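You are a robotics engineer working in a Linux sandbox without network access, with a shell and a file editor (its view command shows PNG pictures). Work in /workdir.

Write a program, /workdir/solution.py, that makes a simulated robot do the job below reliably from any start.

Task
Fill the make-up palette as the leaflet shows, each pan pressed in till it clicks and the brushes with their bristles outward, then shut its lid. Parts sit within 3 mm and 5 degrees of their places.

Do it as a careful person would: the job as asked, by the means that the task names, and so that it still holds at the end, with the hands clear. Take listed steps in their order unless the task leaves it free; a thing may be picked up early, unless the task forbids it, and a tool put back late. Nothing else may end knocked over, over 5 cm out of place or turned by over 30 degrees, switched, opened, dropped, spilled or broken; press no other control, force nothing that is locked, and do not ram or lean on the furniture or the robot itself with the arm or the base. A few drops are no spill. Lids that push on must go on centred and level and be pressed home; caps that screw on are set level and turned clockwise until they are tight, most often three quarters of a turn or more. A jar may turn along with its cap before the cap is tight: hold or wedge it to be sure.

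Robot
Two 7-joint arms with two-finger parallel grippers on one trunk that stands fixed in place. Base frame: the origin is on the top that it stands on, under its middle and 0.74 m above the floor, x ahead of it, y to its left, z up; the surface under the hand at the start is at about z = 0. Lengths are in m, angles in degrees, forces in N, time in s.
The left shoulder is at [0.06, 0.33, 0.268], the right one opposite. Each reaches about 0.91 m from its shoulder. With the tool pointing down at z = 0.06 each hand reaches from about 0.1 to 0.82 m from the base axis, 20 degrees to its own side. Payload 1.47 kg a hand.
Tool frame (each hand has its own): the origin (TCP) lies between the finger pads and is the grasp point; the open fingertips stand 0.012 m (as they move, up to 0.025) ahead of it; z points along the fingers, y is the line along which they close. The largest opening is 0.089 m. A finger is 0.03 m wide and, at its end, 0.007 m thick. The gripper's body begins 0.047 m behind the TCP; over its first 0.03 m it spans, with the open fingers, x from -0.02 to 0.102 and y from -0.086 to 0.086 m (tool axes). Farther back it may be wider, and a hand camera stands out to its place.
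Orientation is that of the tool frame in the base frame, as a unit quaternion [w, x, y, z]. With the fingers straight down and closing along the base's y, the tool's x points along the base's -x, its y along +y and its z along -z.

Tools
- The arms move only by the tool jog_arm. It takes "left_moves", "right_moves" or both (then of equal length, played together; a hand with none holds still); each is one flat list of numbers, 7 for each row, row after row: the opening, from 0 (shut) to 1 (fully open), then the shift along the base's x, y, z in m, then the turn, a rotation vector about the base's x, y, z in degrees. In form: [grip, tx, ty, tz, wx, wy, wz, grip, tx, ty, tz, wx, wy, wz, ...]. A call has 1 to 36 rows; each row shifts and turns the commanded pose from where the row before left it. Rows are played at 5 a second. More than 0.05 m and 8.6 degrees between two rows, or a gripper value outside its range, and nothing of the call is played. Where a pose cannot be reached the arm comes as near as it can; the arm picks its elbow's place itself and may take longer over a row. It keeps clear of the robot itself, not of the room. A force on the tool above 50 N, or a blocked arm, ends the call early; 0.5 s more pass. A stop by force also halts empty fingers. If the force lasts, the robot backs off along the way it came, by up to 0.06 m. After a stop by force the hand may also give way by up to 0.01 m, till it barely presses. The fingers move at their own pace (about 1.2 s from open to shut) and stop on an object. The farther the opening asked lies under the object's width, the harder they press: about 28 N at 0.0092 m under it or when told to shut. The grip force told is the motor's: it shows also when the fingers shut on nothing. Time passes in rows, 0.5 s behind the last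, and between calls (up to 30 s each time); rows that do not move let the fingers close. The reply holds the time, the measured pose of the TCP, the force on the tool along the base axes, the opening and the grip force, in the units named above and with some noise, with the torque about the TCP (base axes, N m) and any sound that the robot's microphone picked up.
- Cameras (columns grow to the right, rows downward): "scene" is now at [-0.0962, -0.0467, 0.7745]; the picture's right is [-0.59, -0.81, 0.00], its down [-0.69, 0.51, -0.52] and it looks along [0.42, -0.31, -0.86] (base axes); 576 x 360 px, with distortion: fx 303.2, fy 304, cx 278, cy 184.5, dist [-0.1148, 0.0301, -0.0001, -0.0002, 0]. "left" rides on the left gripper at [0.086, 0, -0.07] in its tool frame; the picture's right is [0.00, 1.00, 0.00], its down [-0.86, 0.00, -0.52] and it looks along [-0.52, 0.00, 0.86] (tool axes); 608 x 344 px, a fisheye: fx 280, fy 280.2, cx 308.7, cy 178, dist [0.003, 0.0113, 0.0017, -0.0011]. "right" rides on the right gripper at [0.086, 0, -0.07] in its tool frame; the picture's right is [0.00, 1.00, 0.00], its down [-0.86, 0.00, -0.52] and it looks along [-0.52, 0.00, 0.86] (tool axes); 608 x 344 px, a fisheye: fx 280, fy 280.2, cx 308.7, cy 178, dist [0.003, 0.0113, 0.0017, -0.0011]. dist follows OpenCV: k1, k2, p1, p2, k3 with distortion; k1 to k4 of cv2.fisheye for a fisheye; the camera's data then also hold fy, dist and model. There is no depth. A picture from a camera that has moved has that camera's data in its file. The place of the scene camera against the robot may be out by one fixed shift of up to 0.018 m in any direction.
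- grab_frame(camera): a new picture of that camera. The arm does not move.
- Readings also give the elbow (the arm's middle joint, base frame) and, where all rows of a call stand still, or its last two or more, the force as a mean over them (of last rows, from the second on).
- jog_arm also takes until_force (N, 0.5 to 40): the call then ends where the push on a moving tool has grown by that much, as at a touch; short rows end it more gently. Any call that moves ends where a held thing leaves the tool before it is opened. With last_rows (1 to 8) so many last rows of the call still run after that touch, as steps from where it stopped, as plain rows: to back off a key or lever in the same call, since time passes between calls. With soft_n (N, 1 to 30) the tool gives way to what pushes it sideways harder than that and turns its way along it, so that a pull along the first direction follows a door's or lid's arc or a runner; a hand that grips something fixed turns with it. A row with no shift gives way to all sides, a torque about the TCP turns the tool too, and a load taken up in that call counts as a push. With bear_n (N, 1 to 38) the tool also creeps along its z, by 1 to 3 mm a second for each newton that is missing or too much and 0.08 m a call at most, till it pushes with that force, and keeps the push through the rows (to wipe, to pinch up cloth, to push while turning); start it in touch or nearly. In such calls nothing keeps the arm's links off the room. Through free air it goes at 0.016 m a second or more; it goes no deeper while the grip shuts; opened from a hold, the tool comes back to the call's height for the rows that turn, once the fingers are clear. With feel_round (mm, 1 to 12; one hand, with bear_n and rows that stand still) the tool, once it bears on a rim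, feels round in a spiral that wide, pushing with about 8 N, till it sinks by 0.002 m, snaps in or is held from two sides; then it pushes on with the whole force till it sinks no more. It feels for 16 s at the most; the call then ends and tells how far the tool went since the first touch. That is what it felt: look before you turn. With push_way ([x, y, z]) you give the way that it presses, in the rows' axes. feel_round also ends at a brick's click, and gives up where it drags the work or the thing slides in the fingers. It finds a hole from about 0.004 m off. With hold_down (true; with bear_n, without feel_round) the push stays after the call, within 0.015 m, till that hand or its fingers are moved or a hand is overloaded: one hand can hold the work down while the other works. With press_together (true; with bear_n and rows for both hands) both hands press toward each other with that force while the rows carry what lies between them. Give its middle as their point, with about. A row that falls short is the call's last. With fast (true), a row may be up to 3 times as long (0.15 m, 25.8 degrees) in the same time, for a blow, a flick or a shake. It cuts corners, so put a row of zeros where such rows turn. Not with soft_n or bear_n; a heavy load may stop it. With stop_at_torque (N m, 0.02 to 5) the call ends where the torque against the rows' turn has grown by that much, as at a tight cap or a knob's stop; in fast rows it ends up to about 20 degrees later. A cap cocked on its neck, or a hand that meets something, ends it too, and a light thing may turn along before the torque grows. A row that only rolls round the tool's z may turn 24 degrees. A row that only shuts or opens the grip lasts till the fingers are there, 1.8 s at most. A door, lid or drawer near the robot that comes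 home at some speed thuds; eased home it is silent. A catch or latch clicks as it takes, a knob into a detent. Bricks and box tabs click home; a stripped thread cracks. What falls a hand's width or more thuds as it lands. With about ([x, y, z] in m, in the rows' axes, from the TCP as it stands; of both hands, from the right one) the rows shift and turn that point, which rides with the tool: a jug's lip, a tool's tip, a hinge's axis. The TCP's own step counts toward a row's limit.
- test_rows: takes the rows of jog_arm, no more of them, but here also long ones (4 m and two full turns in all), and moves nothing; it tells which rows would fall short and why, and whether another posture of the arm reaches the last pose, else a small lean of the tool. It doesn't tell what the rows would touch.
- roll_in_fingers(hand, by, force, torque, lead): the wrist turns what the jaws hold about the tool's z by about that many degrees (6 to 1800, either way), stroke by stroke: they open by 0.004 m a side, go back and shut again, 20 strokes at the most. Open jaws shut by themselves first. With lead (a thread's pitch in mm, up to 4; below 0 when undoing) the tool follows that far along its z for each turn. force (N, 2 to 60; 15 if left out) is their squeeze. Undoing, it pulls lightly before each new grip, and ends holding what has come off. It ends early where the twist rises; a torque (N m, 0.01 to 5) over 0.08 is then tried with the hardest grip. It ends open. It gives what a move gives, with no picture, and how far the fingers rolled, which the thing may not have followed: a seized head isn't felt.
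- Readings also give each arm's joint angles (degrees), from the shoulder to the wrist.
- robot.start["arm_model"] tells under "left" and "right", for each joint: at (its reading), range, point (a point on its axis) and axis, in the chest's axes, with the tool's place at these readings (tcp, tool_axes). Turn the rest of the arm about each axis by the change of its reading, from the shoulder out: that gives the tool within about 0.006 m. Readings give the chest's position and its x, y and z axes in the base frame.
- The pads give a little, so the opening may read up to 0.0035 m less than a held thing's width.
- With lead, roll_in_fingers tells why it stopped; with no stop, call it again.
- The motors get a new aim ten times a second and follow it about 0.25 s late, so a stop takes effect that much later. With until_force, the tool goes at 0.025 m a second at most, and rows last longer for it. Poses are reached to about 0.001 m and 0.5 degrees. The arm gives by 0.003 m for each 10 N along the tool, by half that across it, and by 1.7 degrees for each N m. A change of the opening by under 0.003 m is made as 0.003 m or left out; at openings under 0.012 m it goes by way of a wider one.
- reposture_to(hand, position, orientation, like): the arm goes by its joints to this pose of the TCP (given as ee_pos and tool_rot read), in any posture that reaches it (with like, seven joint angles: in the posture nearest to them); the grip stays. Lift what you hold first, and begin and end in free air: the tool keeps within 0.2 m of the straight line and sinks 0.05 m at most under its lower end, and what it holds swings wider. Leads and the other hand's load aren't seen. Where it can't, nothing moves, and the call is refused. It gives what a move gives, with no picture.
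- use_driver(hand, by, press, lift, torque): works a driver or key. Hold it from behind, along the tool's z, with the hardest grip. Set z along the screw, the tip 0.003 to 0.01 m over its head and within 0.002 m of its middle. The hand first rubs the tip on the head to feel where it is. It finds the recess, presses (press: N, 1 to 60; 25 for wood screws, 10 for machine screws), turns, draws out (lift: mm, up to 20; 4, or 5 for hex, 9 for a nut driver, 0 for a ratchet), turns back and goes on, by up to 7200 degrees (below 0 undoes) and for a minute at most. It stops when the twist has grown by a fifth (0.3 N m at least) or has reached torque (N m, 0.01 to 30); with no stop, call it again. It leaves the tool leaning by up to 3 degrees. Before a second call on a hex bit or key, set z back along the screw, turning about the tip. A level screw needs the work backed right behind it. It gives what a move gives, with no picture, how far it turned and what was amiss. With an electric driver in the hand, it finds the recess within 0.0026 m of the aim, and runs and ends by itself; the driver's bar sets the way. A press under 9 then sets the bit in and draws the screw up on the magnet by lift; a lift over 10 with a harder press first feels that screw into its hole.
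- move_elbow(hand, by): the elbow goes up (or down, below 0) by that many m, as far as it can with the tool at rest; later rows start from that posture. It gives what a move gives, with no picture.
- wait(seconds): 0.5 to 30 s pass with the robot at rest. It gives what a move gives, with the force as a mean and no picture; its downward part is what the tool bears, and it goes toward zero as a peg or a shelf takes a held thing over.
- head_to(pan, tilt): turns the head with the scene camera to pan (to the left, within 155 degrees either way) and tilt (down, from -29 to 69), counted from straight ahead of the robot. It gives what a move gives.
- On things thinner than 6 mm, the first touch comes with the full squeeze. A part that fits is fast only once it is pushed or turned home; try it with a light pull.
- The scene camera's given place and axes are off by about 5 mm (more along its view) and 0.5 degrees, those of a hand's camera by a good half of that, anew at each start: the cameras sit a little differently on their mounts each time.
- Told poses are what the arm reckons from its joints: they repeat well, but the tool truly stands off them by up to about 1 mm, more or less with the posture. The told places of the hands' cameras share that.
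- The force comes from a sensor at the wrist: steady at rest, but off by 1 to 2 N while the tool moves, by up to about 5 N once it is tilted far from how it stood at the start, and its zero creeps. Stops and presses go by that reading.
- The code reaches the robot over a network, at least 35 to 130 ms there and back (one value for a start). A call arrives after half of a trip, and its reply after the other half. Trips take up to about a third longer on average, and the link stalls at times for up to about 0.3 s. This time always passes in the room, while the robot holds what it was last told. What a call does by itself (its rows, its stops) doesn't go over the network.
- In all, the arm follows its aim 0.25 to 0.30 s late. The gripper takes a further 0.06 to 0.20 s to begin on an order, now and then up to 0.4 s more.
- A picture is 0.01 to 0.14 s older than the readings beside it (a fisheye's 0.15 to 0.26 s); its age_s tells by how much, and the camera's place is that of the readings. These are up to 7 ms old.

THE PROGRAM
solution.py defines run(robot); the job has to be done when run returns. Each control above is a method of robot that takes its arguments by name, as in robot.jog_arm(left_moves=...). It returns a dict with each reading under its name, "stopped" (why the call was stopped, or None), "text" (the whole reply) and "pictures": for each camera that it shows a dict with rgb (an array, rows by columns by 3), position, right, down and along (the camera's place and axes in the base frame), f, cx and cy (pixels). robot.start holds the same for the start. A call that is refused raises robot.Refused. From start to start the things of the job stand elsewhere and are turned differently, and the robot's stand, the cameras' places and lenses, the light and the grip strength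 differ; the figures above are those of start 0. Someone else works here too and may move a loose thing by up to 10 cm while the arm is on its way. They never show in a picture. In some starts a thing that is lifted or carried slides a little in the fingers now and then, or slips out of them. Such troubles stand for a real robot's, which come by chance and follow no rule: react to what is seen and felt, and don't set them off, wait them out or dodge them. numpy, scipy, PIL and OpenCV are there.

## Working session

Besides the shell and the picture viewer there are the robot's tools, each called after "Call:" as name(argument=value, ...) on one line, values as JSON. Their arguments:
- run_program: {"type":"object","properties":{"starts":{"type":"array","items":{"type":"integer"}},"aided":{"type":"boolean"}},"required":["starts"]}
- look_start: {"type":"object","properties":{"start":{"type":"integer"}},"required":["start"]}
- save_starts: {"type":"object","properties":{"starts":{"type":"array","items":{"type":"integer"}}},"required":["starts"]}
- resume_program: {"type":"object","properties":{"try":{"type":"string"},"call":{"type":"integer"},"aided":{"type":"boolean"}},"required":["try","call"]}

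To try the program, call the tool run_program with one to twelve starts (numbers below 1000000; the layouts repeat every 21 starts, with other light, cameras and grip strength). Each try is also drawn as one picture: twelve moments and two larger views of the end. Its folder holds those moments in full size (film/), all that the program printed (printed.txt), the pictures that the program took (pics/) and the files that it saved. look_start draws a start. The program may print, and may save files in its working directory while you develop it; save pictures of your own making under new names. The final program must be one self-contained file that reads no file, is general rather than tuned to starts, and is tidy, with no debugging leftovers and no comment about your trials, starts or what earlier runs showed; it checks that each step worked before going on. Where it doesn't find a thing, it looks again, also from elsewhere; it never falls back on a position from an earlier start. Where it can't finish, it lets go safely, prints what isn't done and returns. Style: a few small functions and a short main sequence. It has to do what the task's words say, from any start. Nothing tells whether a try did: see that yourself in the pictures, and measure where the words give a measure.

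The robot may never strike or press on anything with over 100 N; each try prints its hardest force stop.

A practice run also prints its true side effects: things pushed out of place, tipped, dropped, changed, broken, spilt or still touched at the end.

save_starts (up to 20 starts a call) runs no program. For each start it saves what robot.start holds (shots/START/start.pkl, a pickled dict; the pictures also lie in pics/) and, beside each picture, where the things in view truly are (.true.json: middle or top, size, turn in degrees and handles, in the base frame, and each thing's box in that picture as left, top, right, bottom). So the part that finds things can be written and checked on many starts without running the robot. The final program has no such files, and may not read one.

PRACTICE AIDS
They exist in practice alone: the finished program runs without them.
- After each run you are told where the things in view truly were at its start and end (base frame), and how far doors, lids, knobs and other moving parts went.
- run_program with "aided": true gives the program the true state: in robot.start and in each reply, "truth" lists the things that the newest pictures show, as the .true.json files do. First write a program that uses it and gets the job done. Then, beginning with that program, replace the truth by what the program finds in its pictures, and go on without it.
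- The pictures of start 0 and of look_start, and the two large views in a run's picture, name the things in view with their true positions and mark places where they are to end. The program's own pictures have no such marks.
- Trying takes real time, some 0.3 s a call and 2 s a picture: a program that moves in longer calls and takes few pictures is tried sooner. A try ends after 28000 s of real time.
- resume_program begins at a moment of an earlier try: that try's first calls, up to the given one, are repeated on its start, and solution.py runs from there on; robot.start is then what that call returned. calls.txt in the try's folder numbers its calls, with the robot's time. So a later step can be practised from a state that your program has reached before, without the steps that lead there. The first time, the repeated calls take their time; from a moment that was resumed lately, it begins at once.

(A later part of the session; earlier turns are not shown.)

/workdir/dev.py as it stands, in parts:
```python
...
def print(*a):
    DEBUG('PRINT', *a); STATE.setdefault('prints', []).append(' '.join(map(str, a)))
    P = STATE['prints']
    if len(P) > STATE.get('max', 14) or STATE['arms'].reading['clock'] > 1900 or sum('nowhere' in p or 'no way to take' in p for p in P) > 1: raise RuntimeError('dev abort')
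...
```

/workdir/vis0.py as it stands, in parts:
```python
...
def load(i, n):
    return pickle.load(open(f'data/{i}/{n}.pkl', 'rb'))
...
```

```bash
cd /workdir && cat src/h_job.py
```

```text
# ---------------------------------------------------------------- looking about

def aim(arms, hands, target, distance, yaws, leans):
    """The hand that gets there best and its view of a point from that far; None where no hand does."""
    for lean in np.radians(leans):
        ways = []
        for hand, yaw in itertools.product(hands, yaws):
            R = tool_axes(yaw, lean)
            p = target - R @ (CAMERA_AT + distance * np.array([-.35, 0, .94]))
            way = arms.world.reach(hand, [(p, R)], hand_spheres(arms.width(hand)) + (0, 0, 0, .02))
            ways += [(*way, hand)] if way and way[0] < 5 else []
        if ways:
            _, posture, hand = min(ways, key=lambda way: way[0])
            try:
                arms.go(hand, posture)
                return hand, arms.look(hand)
            except Failed as problem:
                print(problem)
    return None


def look_around(arms, hands, target, distance):
    """Hands and their views of a point from four sides of the palette, one after the other."""
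    for turn, farther in zip(QUARTER_TURNS[[1, 3, 0, 2]], (0, 0, .04, .04)):
        yaws = arms.world.palette.yaw + turn + np.radians([0, 25, -25])
        if seen := aim(arms, hands, target * (1, 1, 0), distance + farther, yaws, (0, 15, 30)):
            yield seen


def lookouts(world):
    """Points of the table to look down on, from the wall leftward."""
    return [np.array([x, world.wall + y, 0]) for x, y in
            ((.1, .17), (.42, .17), (.27, .42), (.08, .52), (.44, .6), (.1, .8), (.3, .95))]


def look_from_head(arms, directions):
    views = []
    for pan, tilt in directions:
        arms.note(arms.robot.head_to(pan=pan, tilt=tilt))
        views.append(arms.look('scene'))
    arms.world.wall, arms.world.far_wall = .025 - find_wall(views, -Y, 2), find_wall(views, X, 2) - .035
    return views


def clear_the_view(arms):
    """Raise and park both arms, and learn from the head camera where they must not go."""
    world = arms.world
    look_from_head(arms, ((0, 69), (-50, 62)))
    world.set_heights(np.where(np.indices(GRID_SHAPE[:2])[0] * GRID_STEP + GRID_CORNER[0] < .32, .12, .27))
    for hand in HANDS:
        arms.travel(hand, world.posture[hand] + np.radians([0, 0, 0, 18, 0, 18, 0]))
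        arms.park(hand)
    views = look_from_head(arms, ((35, 62), (-45, 62), (0, 69)))
    world.set_heights(np.maximum(find_heights(views), .12))
    return views


def survey(arms):
    """Find the wall, the surroundings, the palette and the parts, and calibrate the hands' cameras on the palette."""
    world, overall = arms.world, clear_the_view(arms)
    seen = [aim(arms, [HANDS[index < 3]], point, .42, ANY_TURNS[::3], (15, 0, 30))
            or aim(arms, HANDS, point, .45, ANY_TURNS[::3], (30, 45)) for index, point in enumerate(lookouts(world))]
    views = [view for _, view in filter(None, seen)]
    world.wall = -find_wall(views, -Y, 2)
    world.palette = spot_palette(views, world.wall)
    world.set_heights(np.maximum(find_heights(overall + views), .1))
    fits = []
    for hand in HANDS:
        seen += look_around(arms, [hand], world.palette.foot, .25)
        own = [view for camera, view in filter(None, seen) if camera == hand]
        if own:
            fits.append(fit_palette(own, world.palette, (), COARSE, calibrate=True))
            arms.mount[hand] = own[0].mount
    views = [view for _, view in filter(None, seen)]
    palette = max(fits, key=lambda fit: fit[1])[0]
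    world.palette = max(palette, replace(palette, yaw=palette.yaw + np.pi), key=lambda p: hinge_signs(views, p))
    world.wall = -find_wall(views, -Y, 3)
    world.parts = name_parts([spot for view in views for spot in loose_spots(world, view)], LEAFLET)
    world.set_heights(find_heights(overall + views))


def loose_spots(world, view):
    return [(worth, part) for worth, part in spot_parts(view, world.wall)
            if box_distance(part.foot, world.palette.box()) > 0]


def note_parts(world, spots):
    """Note the loose parts that have turned up or moved; one that lies where it did keeps its name."""
    known = [part for part in world.parts.values() if part.name not in world.fitted]
    spots = [(worth, part) for worth, part in spots
             if all(other.name == part.name or np.linalg.norm(other.foot - part.foot) > .015 for other in known)]
    for name, part in name_parts(spots, LEAFLET.keys() - world.fitted).items():
        if name not in world.parts or np.linalg.norm(part.foot - world.parts[name].foot) > .015:
            world.parts[name] = part


def search(arms, name):
    """Look for a part from all sides of where it was last, on the table and on the palette, then ever farther off."""
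    world, near, spots, lines = arms.world, arms.world.last_seen, [], []
    points = sorted(lookouts(world), key=lambda point: np.linalg.norm(point - near))
    farther = (aim(arms, HANDS, point, .38, ANY_TURNS[::3], leans) for leans in ((15, 0, 30), (40, 30)) for point in points)
    for _, view in itertools.chain(look_around(arms, HANDS, near, .27), filter(None, farther)):
        spots += loose_spots(world, view)
        note_parts(world, spots)
        if name not in world.parts:
            track_palette(world, [view])
            lines += sightlines(view, name, near)
            if stray := spot_stray(world, name, lines):
                world.parts[name] = stray
        if name in world.parts:
            DEBUG('note found', name, world.parts[name].stray, world.parts[name].foot.round(3), ERR(world.parts[name]))
            return
    raise Failed(f'{name} is nowhere to be seen')


def track_palette(world, views):
    """Note where views show the palette, if that is about where it was; tells whether it is."""
    for reaches, needed, farthest in ((FINE, .45, .005), (COARSE[1:], .55, .015)):
        palette, share = fit_palette(views, world.palette, world.fitted, reaches)
        if share > needed and np.linalg.norm((palette.foot - world.palette.foot)[:2]) < farthest:
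            world.move_palette(palette)
            return True
    return False


def check_palette(arms, hand):
    """Make sure that the palette is still about where it was, unless it has just been found."""
    world = arms.world
    if not track_palette(world, [arms.look(hand)]) and not world.palette_fresh:
        world.palette_lost = True
        raise Failed('the palette is not where it was')


def refind_palette(arms):
    """Find the palette anew, wherever near its last place it may be."""
    world, views = arms.world, []
    for _, view in look_around(arms, HANDS, world.palette.foot, .3):
        views.append(view)
        if len(views) < 2:
            continue
        if not track_palette(world, views):
            rough = spot_palette(views, world.wall)
            rough.yaw = world.palette.yaw + wrap(rough.yaw - world.palette.yaw, np.pi)
            world.move_palette(fit_palette(views, rough, (), COARSE)[0])
        if track_palette(world, views):
            world.palette_lost, world.palette_fresh = False, True
            return
    raise Failed('the palette is not to be seen')


# ---------------------------------------------------------------- handling the parts

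def sight(arms, hand, name):
    """Note where the hand's camera sees a part that should lie before it."""
    world, expected = arms.world, arms.world.parts[name]
    near = [(worth, part) for worth, part in spot_parts(arms.look(hand), world.wall)
            if part.name == name and worth > .2 and np.linalg.norm((part.foot - expected.foot)[:2]) < .025]
    if not near:
        world.lose(name)
        raise Failed(f'{name} is not where it was')
    part = max(near, key=lambda spot: spot[0])[1]
    turned = {'square': wrap(part.yaw - expected.yaw, np.pi / 2), 'round': 0, 'brush': wrap(part.yaw - expected.yaw)}
    world.parts[name] = replace(part, yaw=expected.yaw + turned[part.shape])
    return world.parts[name]


def hover(arms, hand, pose, part):
    """Come down to just above a pose at a part, and note the way back."""
    poses = approach(pose)[:-1]
    arms.retreat[hand] = poses[::-1]
    arms.glide(hand, poses, touched(part))


def pick(arms, plan):
    """Take a part and carry it to above where it goes."""
    world, hand, take, planned = arms.world, plan.hand, plan.take, plan.take.part
    name, opening = planned.name, span(planned, take.turn) + PLAY
    arms.go(hand, take.posture, opening)
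    part = planned if planned.stray else sight(arms, hand, name)
    if np.linalg.norm(part.foot - planned.foot) > .008 or abs(part.yaw - planned.yaw) > .15:
        raise Failed(f'{name} lies otherwise than was planned for')
    down, skip = approach(grip_pose(part, take.turn, take.lean)), touched(part, plan.put.part)
    arms.check_way(hand, [*down, *down[::-1], *plan.carry], skip)
    arms.retreat[hand] = down[-2::-1]
    arms.glide(hand, down, skip, until_force=6)
    world.lose(name)
    if arms.pose(hand)[0][2] < down[-1][0][2] + .003:
        arms.jog(hand, opening=0)
    if not part.size[1] - .004 < arms.width(hand) < opening - .003:
        world.shunned.append(take.posture)
        arms.jog(hand, opening=opening)
        raise Failed(f'the fingers did not get hold of {name}')
    p, R = arms.pose(hand)
    arms.held = Held(part, plan, (part.foot - p) @ R * (1, 0, 1), part.spheres(p, R))
    arms.back_off(hand)
    arms.glide(hand, plan.carry, skip)


def held_pose(arms, there, grip):
    """The TCP's pose that brings the held part there."""
    R = tool_axes(there.yaw + grip.turn, grip.lean)
    return there.foot - R @ arms.held.foot, R


def let_go(arms):
    hand, arms.held = arms.held.plan.hand, None
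    arms.jog(hand, opening=arms.width(hand) + PLAY)


def set_down(arms, there, grip):
    """Set the held part down below the hand, and see where it lies."""
    pose = held_pose(arms, there, grip)
    hover(arms, grip.hand, pose, there)
    arms.touch(grip.hand, pose, 4)
    let_go(arms)
    arms.world.parts[there.name] = there
    arms.back_off(grip.hand)
    sight(arms, grip.hand, there.name)


def lower_in(arms, put):
    """Lower the held part into its well; where it lands on the rim, circle it under a light push till it sinks."""
    world, hand, name = arms.world, put.hand, put.part.name
    check_palette(arms, hand)
    hover(arms, hand, held_pose(arms, place_of(name, world.palette), put), put.part)
    check_palette(arms, hand)
    p, R = held_pose(arms, place_of(name, world.palette), put)
    height, world.palette_fresh = arms.touch(hand, (p, R), 4), False
    DEBUG('touch', name, round(height * 1e3, 1))
    if not -.003 < height < .01:
        world.palette_lost = True
        raise Failed(f'{name} does not meet its well')
    if height > .0022:
        lows = np.linspace(height - .002, max(height - .0045, 0), 13)
        arms.jog(hand, [*((p + .003 * way + low * Z, R) for way, low in zip(CIRCLE[::3], lows)), (p + lows[-1] * Z, R)])
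        DEBUG('note rub %.1f' % ((arms.pose(hand)[0][2] - p[2]) * 1e3), arms.reading[hand + '_force'][2])
    let_go(arms)


def press_home(arms, put, sounds):
    """Shut the fingers over a part in its well and press it till it clicks; a brush only has to lie low."""
    world, hand, place = arms.world, put.hand, place_of(put.part.name, arms.world.palette)
    world.parts[place.name] = replace(place, foot=place.foot + .003 * Z, stray=True)
    p, R = press_pose(place, put.turn, put.lean)
    arms.jog(hand, [(grip_pose(place, put.turn, put.lean)[0] + .018 * Z, R)])
    arms.jog(hand, opening=0)
    for force in (5,) if place.shape == 'brush' else (24, 34):
        height = arms.touch(hand, (p, R), force)
        DEBUG('press', place.name, round(height * 1e3, 1), arms.sounds - sounds)
        if arms.sounds > sounds or height > .003:
            break
    arms.back_off(hand, opening=.03)
    if arms.sounds == sounds and not -.003 < height < .0016:
        raise Failed(f'{place.name} does not go home')
    world.fitted.append(place.name)
    world.move_palette(world.palette)


def insert(arms, plan):
    sounds = arms.sounds
    pick(arms, plan)
    lower_in(arms, plan.put)
    press_home(arms, plan.put, sounds)


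def press_stray(arms, name):
    """Press a pan home that has fallen into its own well."""
    put = plan_pressing(arms.world, name)
    if put:
        arms.go(put.hand, put.posture, span(put.part, put.turn) + PLAY)
        hover(arms, put.hand, grip_pose(put.part, put.turn, put.lean), put.part)
        press_home(arms, put, arms.sounds)


def in_own_well(part, palette):
    offset = part.foot - place_of(part.name, palette).foot
    squarely = part.shape == 'round' or abs(wrap(part.yaw - palette.yaw, np.pi / 2)) < .1
    return part.shape != 'brush' and squarely and np.linalg.norm(offset[:2]) < .004 and offset[2] < .005


def move_aside(arms, name):
    """Take a part in whatever way there is, a stray also by its very top, and set it down where it is easy to take."""
    world, part = arms.world, arms.world.parts[name]
    for higher in (0, .003)[:1 + part.stray]:
        for take in plan_fetching(world, replace(part, foot=part.foot + higher * Z))[:4]:
            if plan := plan_setting_down(world, take):
                DEBUG('note aside', name, take.hand, round(np.degrees(take.lean)), round(plan.take.cost, 1), plan.put.part.foot.round(2))
                pick(arms, plan)
                return set_down(arms, plan.put.part, plan.put)
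    world.lose(name)
    raise Failed(f'there is no way to take {name}')


def shift_palette(arms):
    """Draw the palette by its middle a little away from the arm's base that keeps the hands from a well."""
    world, palette = arms.world, arms.world.palette
    shift = .025 * unit(min((palette.foot - base for base in BASE.values()), key=np.linalg.norm))
    poses = [press_pose(palette, turn, lean) for turn in QUARTER_TURNS for lean in PLACING_LEANS[:3]]
    way = best_way(world, [(0, [*approach((p, R)), (p + shift, R)], (p, R)) for p, R in poses], 0, ['palette'])
    world.palette_shifted = True
    if way:
        hand, posture, (p, R) = way
        arms.go(hand, posture, 0)
        hover(arms, hand, (p, R), palette)
        p = p + arms.touch(hand, (p, R), 3) * Z
        world.palette_lost, arms.retreat[hand] = True, [(p + shift + up * Z, R) for up in (.01, .07)]
        arms.jog(hand, [(p - .004 * Z, R), (p + shift - .004 * Z, R)], step=.003)
        world.move_palette(replace(palette, foot=palette.foot + shift))


def recover(arms):
    """After a mishap: come clear, put back what is still held, and find the palette if it has moved."""
    for hand in HANDS:
        arms.back_off(hand)
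    if arms.held:
        plan = arms.held.plan
        arms.retrace(plan.hand, plan.carry[::-1])
        set_down(arms, arms.held.part, plan.take)
    if arms.world.palette_lost:
        refind_palette(arms)


# ---------------------------------------------------------------- the lid

def turn_lid(arms, end):
    """Pinch a side wall of the lid and turn it to an angle, in two goes if need be."""
    world, start = arms.world, arms.world.lid
    refind_palette(arms)
    hows = itertools.product((-1, 1), np.radians([40, 28, 55]), HALF_TURNS)
    way = best_way(world, [(0, pinch_poses(world.palette, start, end, *how), how) for how in hows], .02, ['lid'])
    if way is None:
        if abs(end - start) < .6:
            raise Failed('no hand gets at the lid')
        turn_lid(arms, (start + end) / 2)
        return turn_lid(arms, end)
    hand, posture, how = way
    arms.go(hand, posture, .02)
    DEBUG('lid', hand, how, start, end)
    before, *arc, after = pinch_poses(world.palette, start, end, *how)
    arms.retreat[hand], world.palette_lost = [before], True
    if arms.glide(hand, [before, arc[0]], ['lid'], until_force=4)['stopped']:
        raise Failed('the fingers met the lid too early')
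    arms.jog(hand, opening=0)
    held = arms.width(hand) > .001
    if held:
        reply = arms.jog(hand, arc[1:])
        held = not reply['stopped'] and arms.width(hand) > .001
        world.lid, arms.retreat[hand] = end, [after]
    DEBUG('lid held', held, arms.width(hand), arms.reading['stopped'], arms.reading[hand + '_force'])
    arms.jog(hand, opening=.02)
    if not held:
        raise Failed('the fingers lost the lid')
    return recover(arms)


def shut_lid(arms):
    """Raise the lid upright, push it over and press it till it clicks."""
    world = arms.world
    if world.lid > 1.7:
        turn_lid(arms, np.pi / 2)
    hows = itertools.product((0, -.07, .07), QUARTER_TURNS, np.radians([0, 20, 40]))
    options = [(5 * abs(how[0]) + 1.5 * how[2], push_poses(world.palette, world.lid, *how), how) for how in hows]
    way = best_way(world, options, 0, ['lid', *world.fitted])
    if way is None:
        raise Failed('no hand gets behind the lid')
    hand, posture, how = way
    arms.go(hand, posture, 0)
    poses, sounds = push_poses(world.palette, world.lid, *how), arms.sounds
    p, R = poses[-1]
    reply = arms.glide(hand, poses, ['lid', *world.fitted])
    arms.retreat[hand] = [(p + .06 * Z, R)]
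    DEBUG('push', hand, how, reply.get('heard'), reply['stopped'], reply[hand + '_force'])
    reply = arms.jog(hand, [(p - .03 * Z, R)], step=.003, until_force=15)
    DEBUG('shut', reply.get('heard'), reply[hand + '_force'], arms.pose(hand)[0] + fingertip(0) * R[:, 2])
    arms.back_off(hand, opening=.03)
    if arms.sounds == sounds:
        raise Failed('the lid did not click')
    world.lid = 0


def make_way(arms, name):
    """Free a part that no hand gets at: fetch out all that the lid is in the way of, or move a neighbour."""
    world, needs = arms.world, {}
    loose = [part for part in world.parts.values() if part.name not in world.fitted]
    for part in loose:
        for angle in np.radians([140, 88, 70]):
            if plan_fetching(world.with_lid(angle), part):
                needs[part.name] = angle
                break
    DEBUG('needs', {n: round(np.degrees(a)) for n, a in needs.items() if a < LID_OPEN}, name in needs)
    if name not in needs:
        apart = {part.name: np.linalg.norm(part.foot - world.parts[name].foot) for part in loose if part.name in needs}
        nearest = min(apart, key=apart.get, default=None)
        name = nearest if nearest and apart[nearest] < .09 else name
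    if needs.get(name, LID_OPEN) < world.lid:
        turn_lid(arms, min(needs.values()))
    for other in {name, *(other for other, angle in needs.items() if world.lid <= angle < LID_OPEN)}:
        move_aside(arms, other)


# ---------------------------------------------------------------- the job

def fit_step(arms, name):
    """Do the next thing that brings a part nearer to its place."""
    world, lid_open = arms.world, arms.world.with_lid(LID_OPEN)
    if name not in world.parts:
        search(arms, name)
        return press_stray(arms, name) if in_own_well(world.parts[name], world.palette) else None
    part = world.parts[name]
    plan = None if part.stray else plan_fitting(lid_open, part)
    DEBUG('plan', name, plan and (plan.hand, round(np.degrees(plan.take.lean)), round(np.degrees(plan.put.turn)), round(plan.take.cost, 1)))
    if not plan and not plan_fetching(lid_open, replace(part, foot=part.foot + .003 * part.stray * Z)):
        return make_way(arms, name)
    if world.lid != LID_OPEN:
        return turn_lid(arms, LID_OPEN)
    if plan:
        return insert(arms, plan)
    put = plan_pressing(world, name)
    if (put is None or put.cost > 3.5) and not world.palette_shifted:
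        return shift_palette(arms)
    return move_aside(arms, name)


def persist(arms, step, done, tries):
    """Repeat a step until something is done, and recover from each mishap; tells whether it is done."""
    arms.world.shunned = []
    for _ in range(tries):
        try:
            recover(arms)
            step()
        except Failed as problem:
            print(problem)
        if done():
            return True
    return False


def run(robot):
    world = World()
    arms = Arms(robot, world)
    survey(arms)
    for name in LEAFLET:
        persist(arms, lambda: fit_step(arms, name), lambda: name in world.fitted, 14)
    if len(world.fitted) == len(LEAFLET):
        persist(arms, lambda: shut_lid(arms), lambda: world.lid == 0, 3)
    for hand in HANDS:
        arms.park(hand)
    print('Not done:', [name for name in LEAFLET if name not in world.fitted], world.lid)
```

```bash
cd /workdir && cat dev.py sm.py lg.sh t43.py; ls runs | tail -12; df -h /workdir | tail -1; free -m
```

```text
# ---- development wrapper: logs only
import pickle, time, traceback, builtins
STATE = {'arms': None, 'n': 0, 'truth': {}}
def DEBUG(*a):
    arms = STATE['arms']
    with open('log.txt', 'a') as f: builtins.print('%6.1f' % (arms.reading['clock'] if arms else 0), *a, file=f)
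def print(*a):
    DEBUG('PRINT', *a); STATE.setdefault('prints', []).append(' '.join(map(str, a)))
    P = STATE['prints']
    if len(P) > STATE.get('max', 14) or STATE['arms'].reading['clock'] > 1900 or sum('nowhere' in p or 'no way to take' in p for p in P) > 1: raise RuntimeError('dev abort')
def _extra(r):
    return {k: v for k, v in r.items() if not k.startswith(('left_', 'right_', 'chest', 'head', 'text', 'truth', 'pictures', 'clock', 'right joints', 'left joints', 'arm_model')) and v is not None and 'so far' not in k}
def _deg(q): return np.round(np.degrees(q)).astype(int).tolist()
def _things(T):
    out = {}
    for t in T or []:
        n = t['name']
        if 'size' not in t: continue
        yaw = np.radians(t.get('yaw', 0)); foot = np.array([*t['centre'][:2], t['foot_top_z'][0]]); k = n.split()[0]
        if n == 'make-up palette': out['palette'] = Thing('palette', 'palette', foot, yaw)
        elif n.endswith('eye brush'): out[k + ' brush'] = Thing(k + ' brush', 'brush', foot, yaw)
        elif k in LEAFLET and n.endswith(' pan'): out[k] = Thing(k, LEAFLET[k][0], foot, yaw)
    return out
def ERR(thing):
    t = STATE['truth'].get(thing.name)
    if t is None: return 'no truth'
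    period = {'square': np.pi / 2, 'round': 1e-6}.get(thing.shape, 2 * np.pi)
    return 'err %s %.1f' % (np.round((thing.foot - t.foot) * 1e3, 1), np.degrees(wrap(thing.yaw - t.yaw, period)))
_init = Arms.__init__
def _new_init(self, robot, world):
    _init(self, _Robot(robot), world); STATE['arms'] = self
class _Robot:
    def __init__(self, robot): self.r = robot
    def __getattr__(self, name):
        f = getattr(self.r, name)
        if name in ('Refused', 'start'): return f
        def g(**k):
            try:
                r = f(**k)
                if name == 'grab_frame': STATE['frame'] = r
                return r
            except self.r.Refused as e:
                STATE['refusal'] = str(e); DEBUG('REFUSED', name, str(e)[:300]); raise
        return g
Arms.__init__ = _new_init
_look0 = Arms.look
def _look(self, camera):
    v = _look0(self, camera); r = STATE['frame']; STATE['n'] += 1
    STATE['truth'] = _things(r.get('truth')); STATE.setdefault('all', {}).update(STATE['truth'])
    who = traceback.extract_stack(limit=2)[0].name
    w = self.world
    pickle.dump((v.picture, {k: x for k, x in self.reading.items() if k not in ('pictures', 'truth', 'arm_model')}, r.get('truth'),
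                 dict(mount=self.mount[camera], wall=w.wall, lid=w.lid, fitted=list(w.fitted), palette=w.palette and (w.palette.foot, w.palette.yaw),
                      screens=v.screens, parts={n: (t.foot, t.yaw) for n, t in w.parts.items()})), open('p%03d_%s_%s.pkl' % (STATE['n'], who, camera), 'wb'))
    DEBUG('look', STATE['n'], who, camera)
    return v
Arms.look = _look
_hop = Arms.hop
def _new_hop(self, hand, q):
    t0 = self.reading['clock']; res = 'exc'; pose = tool_pose(hand, q)
    try:
        res = _hop(self, hand, q); return res
    except Failed as e:
        res = str(e); raise
    finally:
        q1 = self.world.posture[hand]
        if abs(q1 - q).max() > .2: DEBUG('  strayed to', _deg(q1), STATE.pop('refusal', ''))
        DEBUG('  hop', hand, _deg(q), np.round(pose[0], 3), 'dev', int(abs(np.degrees(q1 - q)).max()), 'T %.1f' % (self.reading['clock'] - t0), res, 'w', self.width(hand), _extra(self.reading) or '')
Arms.hop = _new_hop
_jog = Arms.jog
def _new_jog(self, hand, poses=(), opening=None, *a, **k):
    r = _jog(self, hand, poses, opening, *a, **k)
    DEBUG('  jog', hand, len(poses), opening and round(opening, 4), k, 'p', r[hand + '_ee_pos'], 'off', np.round((self.pose(hand)[0] - poses[-1][0]) * 1e3, 1) if len(poses) else '', 'F', r[hand + '_force'], 'w', r[hand + '_width'], _extra(r) or '')
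    return r
Arms.jog = _new_jog
def _traced(name, after=None):
    f = globals().get(name)
    if f is None: return
    def g(*a, **k):
        r = f(*a, **k)
        if after: after(r, *a, **k)
        return r
    globals()[name] = g
def _after_survey(r, arms):
    w = arms.world; STATE['truth'] = STATE.get('all', {})
    DEBUG('survey wall', round(w.wall, 3), 'palette', ERR(w.palette), 'parts', len(w.parts), {n: ERR(p) for n, p in w.parts.items()}, 'mount', {h: np.round(m, 4).tolist() for h, m in arms.mount.items()})
    pickle.dump((w.heights, w.wall), open('heights.pkl', 'wb'))
_traced('survey', _after_survey)
_traced('sight', lambda r, *a, **k: DEBUG('sight', r.name, np.round(r.foot, 4), ERR(r)))
_traced('fit_palette', lambda r, *a, **k: DEBUG('palette', np.round(r[0].foot, 4), round(np.degrees(r[0].yaw), 2), ERR(r[0]), 'share %.2f' % r[1]))
_traced('spot_stray', lambda r, *a, **k: r and DEBUG('stray', np.round(r.foot, 4), ERR(r), [t for t in STATE['frame'].get('truth') or [] if t['name'].startswith(r.name.split()[0] + ' ')][:1]))
_run = run
def run(robot):
    t0 = time.time()
    try:
        _run(robot)
    except Exception:
        DEBUG(traceback.format_exc()); builtins.print(traceback.format_exc()[-300:])
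    P = STATE.get('prints', ['']); builtins.print(len(P) - 1, 'mishaps;', P[-1][:200])
    import resource
    builtins.print('real', round(time.time() - t0), 'cpu', round(time.process_time()), 'MB', resource.getrusage(0).ru_maxrss // 1024, 'clock', STATE['arms'].reading['clock'], 'pics', STATE['n'])
import re,sys
# sm.py run [from to] : summary of a log; with -q only the steps with a mishap
args=[a for a in sys.argv[1:] if a!='-q']; quiet='-q' in sys.argv
a,b=(float(args[1]),float(args[2])) if len(args)>1 else (0,1e9); lines=['']
for l in open(f'runs/{args[0]}/log.txt'):
    m=re.match(r' *([\d.]+) +(\w+) (.*)',l)
    if not m or not a<=float(m[1])<=b: continue
    k,r=m[2],re.sub(r"np.float64\((.*?)\)",r"\1",m[3]); r=re.sub(r"[(),']","",r); r=re.sub(r' +',' ',r); s=None
    e=re.search(r'err \[ ?(\S+) (\S+) (\S+?) ?\] (\S+)',r)
    if k=='plan': lines.append('%d '%float(m[1])+r.replace('right ','R').replace('left ','L').replace(' True',''))
    elif k=='sight' and e and max(abs(float(e[1])),abs(float(e[2])))>2: s='s(%s %s)'%(e[1],e[2])
    elif k=='palette' and e and (max(abs(float(e[1])),abs(float(e[2])))>2.5 or float(r.split()[-1])<.45): s='P(%s %s %s %s)'%(e[1],e[2],e[4],r.split()[-1])
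    elif k=='touch': s='t'+r.split()[-1]
    elif k=='press': s='p'+'/'.join(r.split()[-2:])
    elif k=='PRINT': s='!'+r.replace('the ','').replace(' arm found no way',' noway')[:50]
    elif k=='REFUSED': s='X'
    elif k=='stray': s='stray '+(e[0] if e else '')
    elif k in('needs','lid','shut','note'): s=k+' '+re.sub(r'(\d\.\d\d)\d+',r'\1',r)[:48]
    if s and not (s=='X' and lines[-1].endswith('X')): lines[-1]+=' '+s
for l in lines:
    if not quiet or re.search(r'!|X|s\(|P\(|t\S+ t|note|p[2-9]',l): print(l[:330])
#!/bin/sh
# lg.sh run from to : condensed log between clock times
awk -v a=$2 -v b=$3 '$1+0>=a && $1+0<=b' runs/$1/log.txt | sed -e 's/np.float64(\([^)]*\))/\1/g' -e 's/stopped in row [0-9]* ([a-z]* hand): the force on the tool changed by as much as was asked; the commanded pose now lies on the row.s line, as far along as the tool got/FSTOP/' -e "s/'until_force'/uf/" -e 's/  */ /g' | cut -c1-${4:-200}
# palette tracking on saved check pictures: error at the hand (u,v), prior vs fit
from vis0 import *
import sys,lib
rows=[]
for f in sorted(glob.glob(sys.argv[1]+'/p*check_palette*')):
    v,r,t,w,h=shot(f); v.screens=list(w['screens']); T=things(t)
    if 'palette' not in T: continue
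    W=World(); W.fitted=w['fitted']; W.palette=Thing('palette','palette',*w['palette']); P,R=tool(r,h)
    tp=T['palette']; name=[n for n in LEAFLET if n not in w['fitted']][0]
    e=lambda p:((place_of(name,p).foot-place_of(name,tp).foot)@rot_z(tp.yaw))[:2]*1e3
    e0=e(W.palette); shares=[]
    fp=lib.fit_palette
    def spy(*a,**k):
        r=fp(*a,**k); shares.append(round(r[1],2)); return r
    lib.fit_palette=spy; ok=lib.track_palette(W,[v]); lib.fit_palette=fp
    lean=np.degrees(np.arcsin(R[2,0])); rows.append((f[9:21]+f.split('/')[-1][:4],name[:4],round(lean),P[2]<.075,e0,e(W.palette),ok,shares))
E=np.array([r[5] for r in rows if r[6]]); print(len(rows),'accepted',len(E),'rms',np.sqrt((E**2).mean(0)).round(2),'>2.5:',(abs(E)>2.5).sum(0),'>3.5',(abs(E)>3.5).sum(0),'share pct',np.percentile([r[7][-1] for r in rows if r[6]],[2,10,50]).round(2))
for r in rows:
    if not r[6] or abs(r[5]).max()>2.7: print(*r[:3],'hover' if r[3] else 'look',r[4].round(1),r[5].round(1),r[6],*r[7])
028_start5
029_start1
029_start2
029_start3
029_start6
029_start7
030_start0
030_start1
030_start17
030_start2
030_start3
030_start7
/dev/vda        252G  4.6G   77G   6% /
               total        used        free      shared  buff/cache   available
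Mem:            3984         346        3285          13         586        3638
Swap:              0           0           0
```

```bash
cd /workdir && for s in 0 1 17; do echo == $s; python3 sm.py 030_start$s; done; cat vis0.py dump.py ovp.py
```

```text
== 0
 !left noway !left noway !left noway
133 champagne R0 0 0.5 t4.0 note rub 1.0 2.5 p-0.7/1
169 gilt R45 0 2.3 P(0.4 -2.6 0.4 0.72) t1.3 p-1.3/1
202 copper None note aside copper right -30 2.8 [ 0.28 -0.06 0. ]
251 copper R0 180 0.9 t5.6 note rub 3.2 5.3 p-0.6/1
283 cocoa R0 180 1.2 t3.4 note rub 1.1 3.2 p-0.3/1
316 plum None note aside plum right -30 2.3 [ 0.28 -0.06 0. ]
341 plum R0 180 0.9 t4.8 note rub 1.3 3.0 p-0.6/1
374 petal R0 180 1.1 t4.8 note rub 4.4 8.5 p-0.5/1
408 frost R45 180 3.7 t4.7 note rub 1.1 4.6 p-1.5/1
445 slate R15 180 1.6 t3.4 note rub 1.1 3.8 p-0.8/1
478 moss R15 180 1.8 t4.1 note rub 1.0 3.1 p-0.8/1
512 lagoon R15 180 2.1 t3.5 note rub 1.1 3.2 p-1.0/1
545 navy R30 180 2.5 t1.0 p-0.9/1
575 poppy R15 120 2.1 t3.8 note rub 1.3 2.9 p-0.8/1
619 pink brush R0 180 1.1 t0.3 p-0.3/0
652 white brush R0 180 1.5 !white brush slipped out note found white brush False [ 0.34 -0.43 0. ] err [-
674 white brush R0 180 1.0 !white brush is not where it was note found white brush False [ 0.34 -0.43 0. ] err [-
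685 white brush R0 180 1.0 !white brush is not where it was note found white brush False [ 0.34 -0.43 0. ] err [-
693 white brush R0 180 1.0 !white brush is not where it was note found white brush False [ 0.34 -0.43 0. ] err [-
702 white brush R0 180 1.0 !white brush is not where it was note found white brush False [ 0.34 -0.43 0. ] err [-
711 white brush R0 180 1.0 !white brush is not where it was note found white brush False [ 0.31 -0.41 0. ] err [-
720 white brush R-15 180 2.6 !white brush is not where it was note found white brush False [ 0.31 -0.41 0. ] err [- !Not done: [white brush] 2.443460952792061
== 1

128 champagne L-15 180 1.7 P(-2.8 -4.8 0.2 0.59) t5.0 note rub 4.3 6.8 p1.0/0 p0.6/0
183 gilt R0 0 1.0 !gilt slipped out P(-5.8 0.5 -0.5 0.17) stray err [ 66.8 152.8 -5.9] -17.6 note found gilt True [0.39 0.12 0.00] err [ 66.8 152.
244 gilt None note aside gilt right 0 1.4 [ 0.4 -0.36 0. ] !fingers did not get hold of gilt stray err [-1.5 -0.2 -0.6] 0.7 note found gilt True [ 0.33 -0.02 0.01] err [-1.5 -0.
280 gilt None note aside gilt left 15 1.0 [ 0.4 -0.36 0. ] !gilt is not where it was stray  note found gilt True [ 0.39 -0.36 0. ] no truth
363 gilt None note aside gilt right 0 3.2 [0.18 0.08 0. ] !gilt is not where it was stray err [-1.1 -0.1 0. ] -0.1 note found gilt True [0.17 0.07 0. ] err [-1.1 -0.1 0
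424 gilt None note aside gilt left 0 0.4 [0.36 0.08 0. ] !gilt slipped out note found gilt False [0.43 0.09 0. ] err [-2.3 -0.7 
444 gilt L-15 180 3.0 P(-1.7 -2.8 -0.7 0.71) t3.7 note rub 1.5 1.6 p-0.8/1
477 copper R-15 0 2.2 P(-0.9 1. 0.3 0.41) P(-0.7 1.6 0.3 0.21) !palette is not where it was
536 copper R-15 0 1.8 P(-1. 0.6 0.2 0.38) P(-0.8 1.3 0.2 0.21) t5.0 note rub 2.5 6.2 p-1.3/1
576 cocoa R15 180 1.6 X !right noway
584 cocoa R-15 0 2.0 t3.2 note rub 1.6 3.6 p-1.3/1
620 plum R0 0 1.6 t1.2 p-1.2/1
653 petal L0 180 0.6 t1.5 p-0.6/1
699 frost None note aside frost right 45 7.2 [0.2 0.06 0. ] !right arm fell short
749 frost None note aside frost right 45 7.4 [ 0.28 -0.28 0. ] X !right noway
791 frost None note aside frost right 45 7.8 [0.2 0.06 0. ] !right arm fell short
836 frost None note aside frost right 45 9.2 [0.32 0.18 0. ] !right arm fell short
874 frost None note aside frost right 45 7.5 [ 0.14 -0.12 0. ] !right arm fell short
917 frost None note aside frost right 45 9.3 [ 0.14 -0.12 0. ] !way of right arm is not clear [ 0.003 0.007 0.111 
949 frost None note aside frost right 45 9.5 [ 0.28 -0.28 0. ] !right arm fell short
994 frost None note aside frost right 45 10.0 [ 0.14 -0.12 0. ] !right arm fell short
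== 17
 !left noway !left noway
114 champagne R15 90 1.9 t3.8 note rub 0.9 5.8 p-0.9/1
151 gilt L0 180 1.2 !left noway
157 gilt R-15 0 2.6 P(-0. 2.7 0.4 0.73) t4.6 note rub 3.3 8.5 p-0.8/1
200 copper R-15 180 2.3 P(-2.5 1.8 2.8 0.26) P(-0.5 -8. -0.2 0.86) P(-0.6 -8.3 -0.3 0.38) t1.8 p-0.9/1
232 cocoa R0 180 1.7 t3.4 note rub 1.0 2.6 p-0.5/1
263 plum R15 0 1.9 t4.2 note rub 1.0 2.6 p-1.0/1
299 petal R0 0 1.3 t1.5 p-0.6/1
329 frost None needs {frost: 88} True lid right 1 0.48 0.0 2.44 1.53 lid held True 0.00 None [0.6 0.5 -0.9] note aside frost right 15 2.0 [ 0.24 -0.2 0. ]
399 frost L-15 270 1.7 lid right 1 0.48 0.0 1.53 2.44 lid held True 0.00 None [-0.5 0.4 0.2]
433 frost L-15 270 1.6 !left noway
438 frost R30 90 2.7 t1.3 p-1.2/1
484 slate None
484 slate None note aside slate left 0 1.4 [ 0.22 -0.12 0. ] !left noway
503 slate R45 180 4.7 t14.0 !slate does not meet its well
558 slate R45 180 4.7 t14.7 !slate does not meet its well s(-2.1 1.1)
603 slate R45 180 4.6 t2.8 note rub 1.4 4.4 p3.6/0 !slate does not go home
635 slate None note aside slate right 30 2.3 [ 0.24 -0.2 0. ] !fingers did not get hold of slate P(-11.4 -9.4 6.6 0.15) P(-6.1 -4.8 8.8 0.17) P(-10.1 -9.6 6.6 0.14) P(-7.9 -3.3 7.1 0.13) P(-11.6 -8.9 6.9 0.14) P(-9.6 -3.1 7.3 0.15) stray err [-0.2 0.9 -0.8] 0.3 note found slate True [ 0.21 -0.31 0.00] err [-0.2 0.
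682 slate None note aside slate right -15 2.2 [ 0.24 -0.2 0. ] !fingers did not get hold of slate P(-11.8 -10.2 7.4 0.16) P(-12.3 -3.9 7.5 0.24) !left noway P(-12.8 -7.9 5.8 0.13) P(-10.5 -1.9 6.0 0.19) stray err [-0. 0.5 -1.3] 1.2 note found slate True [ 0.21 -0.31 0.00] err [-0. 0.5
725 slate None note aside slate right 30 1.8 [ 0.24 -0.2 0. ] !fingers did not get hold of slate P(-10.8 -10.1 7.2 0.12) P(-11.1 -2.8 6.6 0.18) P(-13. -8.2 5.9 0.14) P(-13.7 -4.2 8.4 0.17) stray err [ 5.4 35.7 -1.1] 0.8 note found slate True [ 0.22 -0.28 0.00] err [ 5.4 35
758 slate None note aside slate right 30 2.6 [ 0.18 -0.06 0. ] !fingers did not get hold of slate P(-11.2 -9.9 8.2 0.18) P(-12.3 -3.1 7.2 0.28) P(-12.4 -9.7 7.1 0.12) P(-13.5 -3.8 8.4 0.17) stray err [ 6.3 35.5 -1.4] 0.1 note found slate True [ 0.22 -0.28 0.00] err [ 6.3 35
801 slate None note aside slate right 30 5.0 [ 0.14 -0.56 0. ] !fingers did not get hold of slate
831 moss R-15 270 2.8 P(-17.4 5.4 6.5 0.11) P(-18. 0.7 6.6 0.13) !palette is not where it was
from lib import *
import pickle, glob, os
def load(i, n):
    return pickle.load(open(f'data/{i}/{n}.pkl', 'rb'))
def things(T):
    out = {}
    for t in (T.values() if isinstance(T, dict) else T):
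        n = t['name']
        if 'size' not in t: continue
        yaw = np.radians(t.get('yaw', 0)); foot = np.array([*t['centre'][:2], t['foot_top_z'][0]]); k = n.split()[0]
        if n == 'make-up palette': out['palette'] = Thing('palette', 'palette', foot, yaw)
        elif n.endswith('eye brush'): out[k + ' brush'] = Thing(k + ' brush', 'brush', foot, yaw)
        elif k in LEAFLET and n.endswith(' pan'): out[k] = Thing(k, LEAFLET[k][0], foot, yaw)
    return out
def raw(i): return pickle.load(open(f'data/{i}/truth.pkl', 'rb'))
def truth(i): return things(raw(i))
def views(i, *pats):
    return [View(pickle.load(open(f, 'rb'))[0]) for p in pats for f in sorted(glob.glob(f'data/{i}/{p}.pkl'))]
def mont(ims, cols, out='pics/m.png'):
    ims = list(ims)
    while len(ims) % cols: ims.append(np.zeros_like(ims[0]))
    cv2.imwrite(out, np.vstack([np.hstack(ims[k:k + cols]) for k in range(0, len(ims), cols)]))
def calibrated(i):
    """All views of a layout with mounts: name -> (view, truth of that picture)."""
    f = f'data/{i}/mounts.pkl'
    if not os.path.exists(f):
        M = {}
        for h in HANDS:
            V = views(i, f'cal_{h}?', f'{h}?'); fit_palette(V, truth(i)['palette'], (12, 8, 4, 2), True); M[h] = V[0].mount
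        pickle.dump(M, open(f, 'wb'))
    M = pickle.load(open(f, 'rb')); out = {}
    for f in sorted(glob.glob(f'data/{i}/*.pkl')):
        n = os.path.basename(f)[:-4]
        if n in ('truth', 'H', 'mounts'): continue
        p, r, t = pickle.load(open(f, 'rb'))
        out[n] = View(p, M['left'] if 'left' in n else M['right'] if 'right' in n else np.zeros(6)), things(t)
    return out
def tool(r,h):
    w,*xyz=r[h+'_tool_rot']; return np.array(r[h+'_ee_pos']),Rotation.from_quat([*xyz,w]).as_matrix()
def shot(f,mount=None):
    """view with screens, readings, raw truth, world dict, hand"""
    p,r,t,*w=pickle.load(open(f,'rb')); w=w[0] if w else {}; h='left' if 'left' in os.path.basename(f) else 'right'; P,R=tool(r,h)
    g=hand_spheres(r[h+'_width']); S=list(np.c_[P+g[:,:3]@R.T,g[:,3]])
    if r[h+'_gripper_force']>5:
        for x in things(t).values():
            if x.shape!='palette' and np.linalg.norm(x.foot-P)<.06: S+=x.spheres()
    return View(p,w.get('mount',np.zeros(6)) if mount is None else mount,S),r,t,w,h
def seated(t):
    T=things(t); out=[]
    for x in t:
        k=x['name'].split()[0]; k=k+' brush' if x['name'].endswith('eye brush') else k
        if k in T and k in LEAFLET and abs(x['foot_top_z'][0]-.008)<1e-4 and x['tilt']==0:
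            out.append(min(LEAFLET,key=lambda n:np.linalg.norm(place_of(n,T['palette']).foot-T[k].foot)))
    return out
import sys,pickle,cv2,numpy as np
# dump.py out cols scale pkl...
out,cols,sc=sys.argv[1],int(sys.argv[2]),float(sys.argv[3]); ims=[]
for f in sys.argv[4:]:
    im=np.ascontiguousarray(pickle.load(open(f,'rb'))[0]['rgb'][...,::-1]); im=cv2.copyMakeBorder(im,0,360-im.shape[0],0,608-im.shape[1],0)
    im=cv2.resize(im,None,fx=sc,fy=sc,interpolation=cv2.INTER_CUBIC if sc>1 else cv2.INTER_AREA)
    cv2.putText(im,f[5:-4],(4,14),0,.5,(0,255,255),1); ims.append(im)
while len(ims)%cols: ims.append(np.zeros_like(ims[0]))
cv2.imwrite(out,np.vstack([np.hstack(ims[k:k+cols]) for k in range(0,len(ims),cols)]))
# overlay: true palette outline (green), fit (red), edges
from vis0 import *
import sys
def draw(f,fit=True):
    v,r,t,w,h=shot(f); v.screens=list(w['screens']); T=things(t); im=cv2.resize(v.picture['rgb'][...,::-1].copy(),None,fx=1.5,fy=1.5)
    im=np.uint8(255*(im/255.)**.7)
    pal=Thing('palette','palette',*w['palette']); 
    def poly(P,c): 
        pts,_=rectangle(PALETTE_SIZE/2,.003); pts[:,2]=.013
        for q in v.project(P.at(pts)): cv2.circle(im,tuple(int(x) for x in q*1.5+.25),1,c,-1)
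    if 'palette' in T: poly(T['palette'],(0,255,0))
    pts,out,pix,n,c=palette_edges(v,pal,w['fitted'],.003)
    for q,k in zip(pix,c): cv2.circle(im,tuple(int(x) for x in q*1.5+.25),1,(0,0,255) if k>FAINT else (255,0,0),-1)
    cv2.putText(im,f.split('/',1)[1][:-4],(5,15),0,.5,(0,255,255),1)
    return im
if __name__=='__main__': mont([draw(f) for f in sys.argv[1:]],2)
```

```bash
cd /workdir && ls runs/030_start0/*.pkl | tail -22; ls runs/030_start1/*.pkl | sed -n 22,60p | xargs -n1 basename | tr '\n' ' '
```

```text
runs/030_start0/p054_check_palette_right.pkl
runs/030_start0/p055_check_palette_right.pkl
runs/030_start0/p056_sight_right.pkl
runs/030_start0/p057_check_palette_right.pkl
runs/030_start0/p058_check_palette_right.pkl
runs/030_start0/p059_sight_right.pkl
runs/030_start0/p060_check_palette_right.pkl
runs/030_start0/p061_check_palette_right.pkl
runs/030_start0/p062_sight_right.pkl
runs/030_start0/p063_aim_right.pkl
runs/030_start0/p064_sight_right.pkl
runs/030_start0/p065_aim_right.pkl
runs/030_start0/p066_sight_right.pkl
runs/030_start0/p067_aim_right.pkl
runs/030_start0/p068_sight_right.pkl
runs/030_start0/p069_aim_right.pkl
runs/030_start0/p070_sight_right.pkl
runs/030_start0/p071_aim_right.pkl
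runs/030_start0/p072_sight_right.pkl
runs/030_start0/p073_aim_right.pkl
runs/030_start0/p074_sight_right.pkl
runs/030_start0/p075_aim_right.pkl
p021_sight_left.pkl p022_check_palette_left.pkl p023_check_palette_left.pkl p024_sight_right.pkl p025_aim_right.pkl p026_aim_right.pkl p027_aim_right.pkl p028_aim_right.pkl p029_aim_right.pkl p030_aim_left.pkl p031_aim_left.pkl p032_sight_left.pkl p033_aim_right.pkl p034_aim_right.pkl p035_aim_right.pkl p036_aim_right.pkl p037_aim_right.pkl p038_aim_right.pkl p039_aim_left.pkl p040_aim_left.pkl p041_sight_right.pkl p042_aim_left.pkl p043_aim_left.pkl p044_aim_left.pkl p045_aim_left.pkl p046_aim_left.pkl p047_sight_left.pkl p048_check_palette_left.pkl p049_check_palette_left.pkl p050_sight_right.pkl p051_check_palette_right.pkl p052_check_palette_right.pkl p053_sight_right.pkl p054_aim_right.pkl p055_aim_right.pkl p056_sight_right.pkl p057_check_palette_right.pkl p058_check_palette_right.pkl p059_sight_right.pkl 
```

```bash
cd /workdir && python3 dump.py pics/m.png 3 0.8 runs/030_start0/p06[3-4]* runs/030_start0/p074* runs/030_start1/p032* runs/030_start1/p041* runs/030_start1/p030*
```

```text
(no output)
```

View /workdir/pics/m.png

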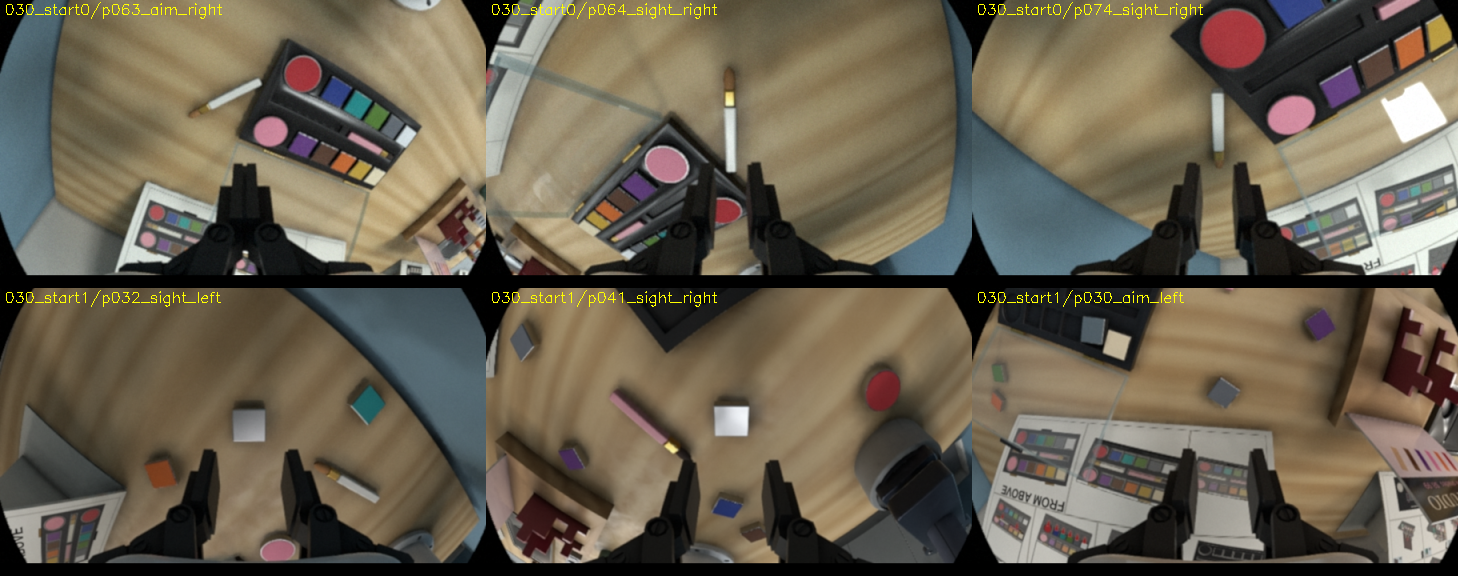

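```bash
cd /workdir && cat > t44.py <<'E'
import pickle,glob,os,re,sys
for d in sorted(glob.glob('runs/0[2-3]*')):
    if not os.path.exists(d+'/log.txt'): continue
    L=open(d+'/log.txt').read(); n=len(re.findall('slipped out',L)); grips=len(re.findall(r' sight ',L))
    seen={}
    for f in sorted(glob.glob(d+'/p*.pkl')):
        try: t=pickle.load(open(f,'rb'))[2]
        except Exception: continue
        for x in t or []:
            if (x['name'].endswith(' pan') or x['name'].endswith('eye brush')) and x.get('tilt',0)>3: seen.setdefault(x['name'].split()[0],[]).append((f.split('/')[-1][1:4],x['tilt'],x['foot_top_z'][0]))
    print(d[5:],'slips',n,'sights',grips,{k:(v[0],v[-1]) for k,v in seen.items()})
E
python3 t44.py; python3 - <<'E'
import pickle
t=pickle.load(open('/workdir/runs/030_start1/p032_sight_left.pkl','rb'))[2]
print([x for x in t if 'gilt' in x['name']])
E
```

```text
020_start0 slips 0 sights 34 {}
020_start2 slips 0 sights 115 {'frost': (('050', 6, 0.084), ('165', 8, 0.009)), 'slate': (('054', 15, 0.276), ('172', 8, 0.009)), 'moss': (('096', 4, 0.081), ('096', 4, 0.081)), 'navy': (('111', 16, 0.273), ('141', 15, 0.276)), 'poppy': (('152', 8, 0.07), ('153', 10, 0.067))}
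020_start7 slips 1 sights 98 {'gilt': (('027', 6, 0.084), ('027', 6, 0.084)), 'copper': (('031', 4, 0.081), ('031', 4, 0.081)), 'cocoa': (('035', 4, 0.081), ('063', 28, 0.0)), 'plum': (('047', 16, 0.276), ('065', 5, 0.082)), 'frost': (('071', 4, 0.083), ('088', 10, 0.008)), 'slate': (('079', 4, 0.082), ('079', 4, 0.082)), 'lagoon': (('089', 9, 0.079), ('145', 11, 0.008)), 'navy': (('108', 7, 0.084), ('139', 8, 0.009)), 'pink': (('117', 15, 0.268), ('118', 15, 0.268))}
[]Traceback (most recent call last):
  File "/workdir/t44.py", line 10, in <module>
    if (x['name'].endswith(' pan') or x['name'].endswith('eye brush')) and x.get('tilt',0)>3: seen.setdefault(x['name'].split()[0],[]).append((f.split('/')[-1][1:4],x['tilt'],x['foot_top_z'][0]))
        ~^^^^^^^^
TypeError: string indices must be integers, not 'str'
```

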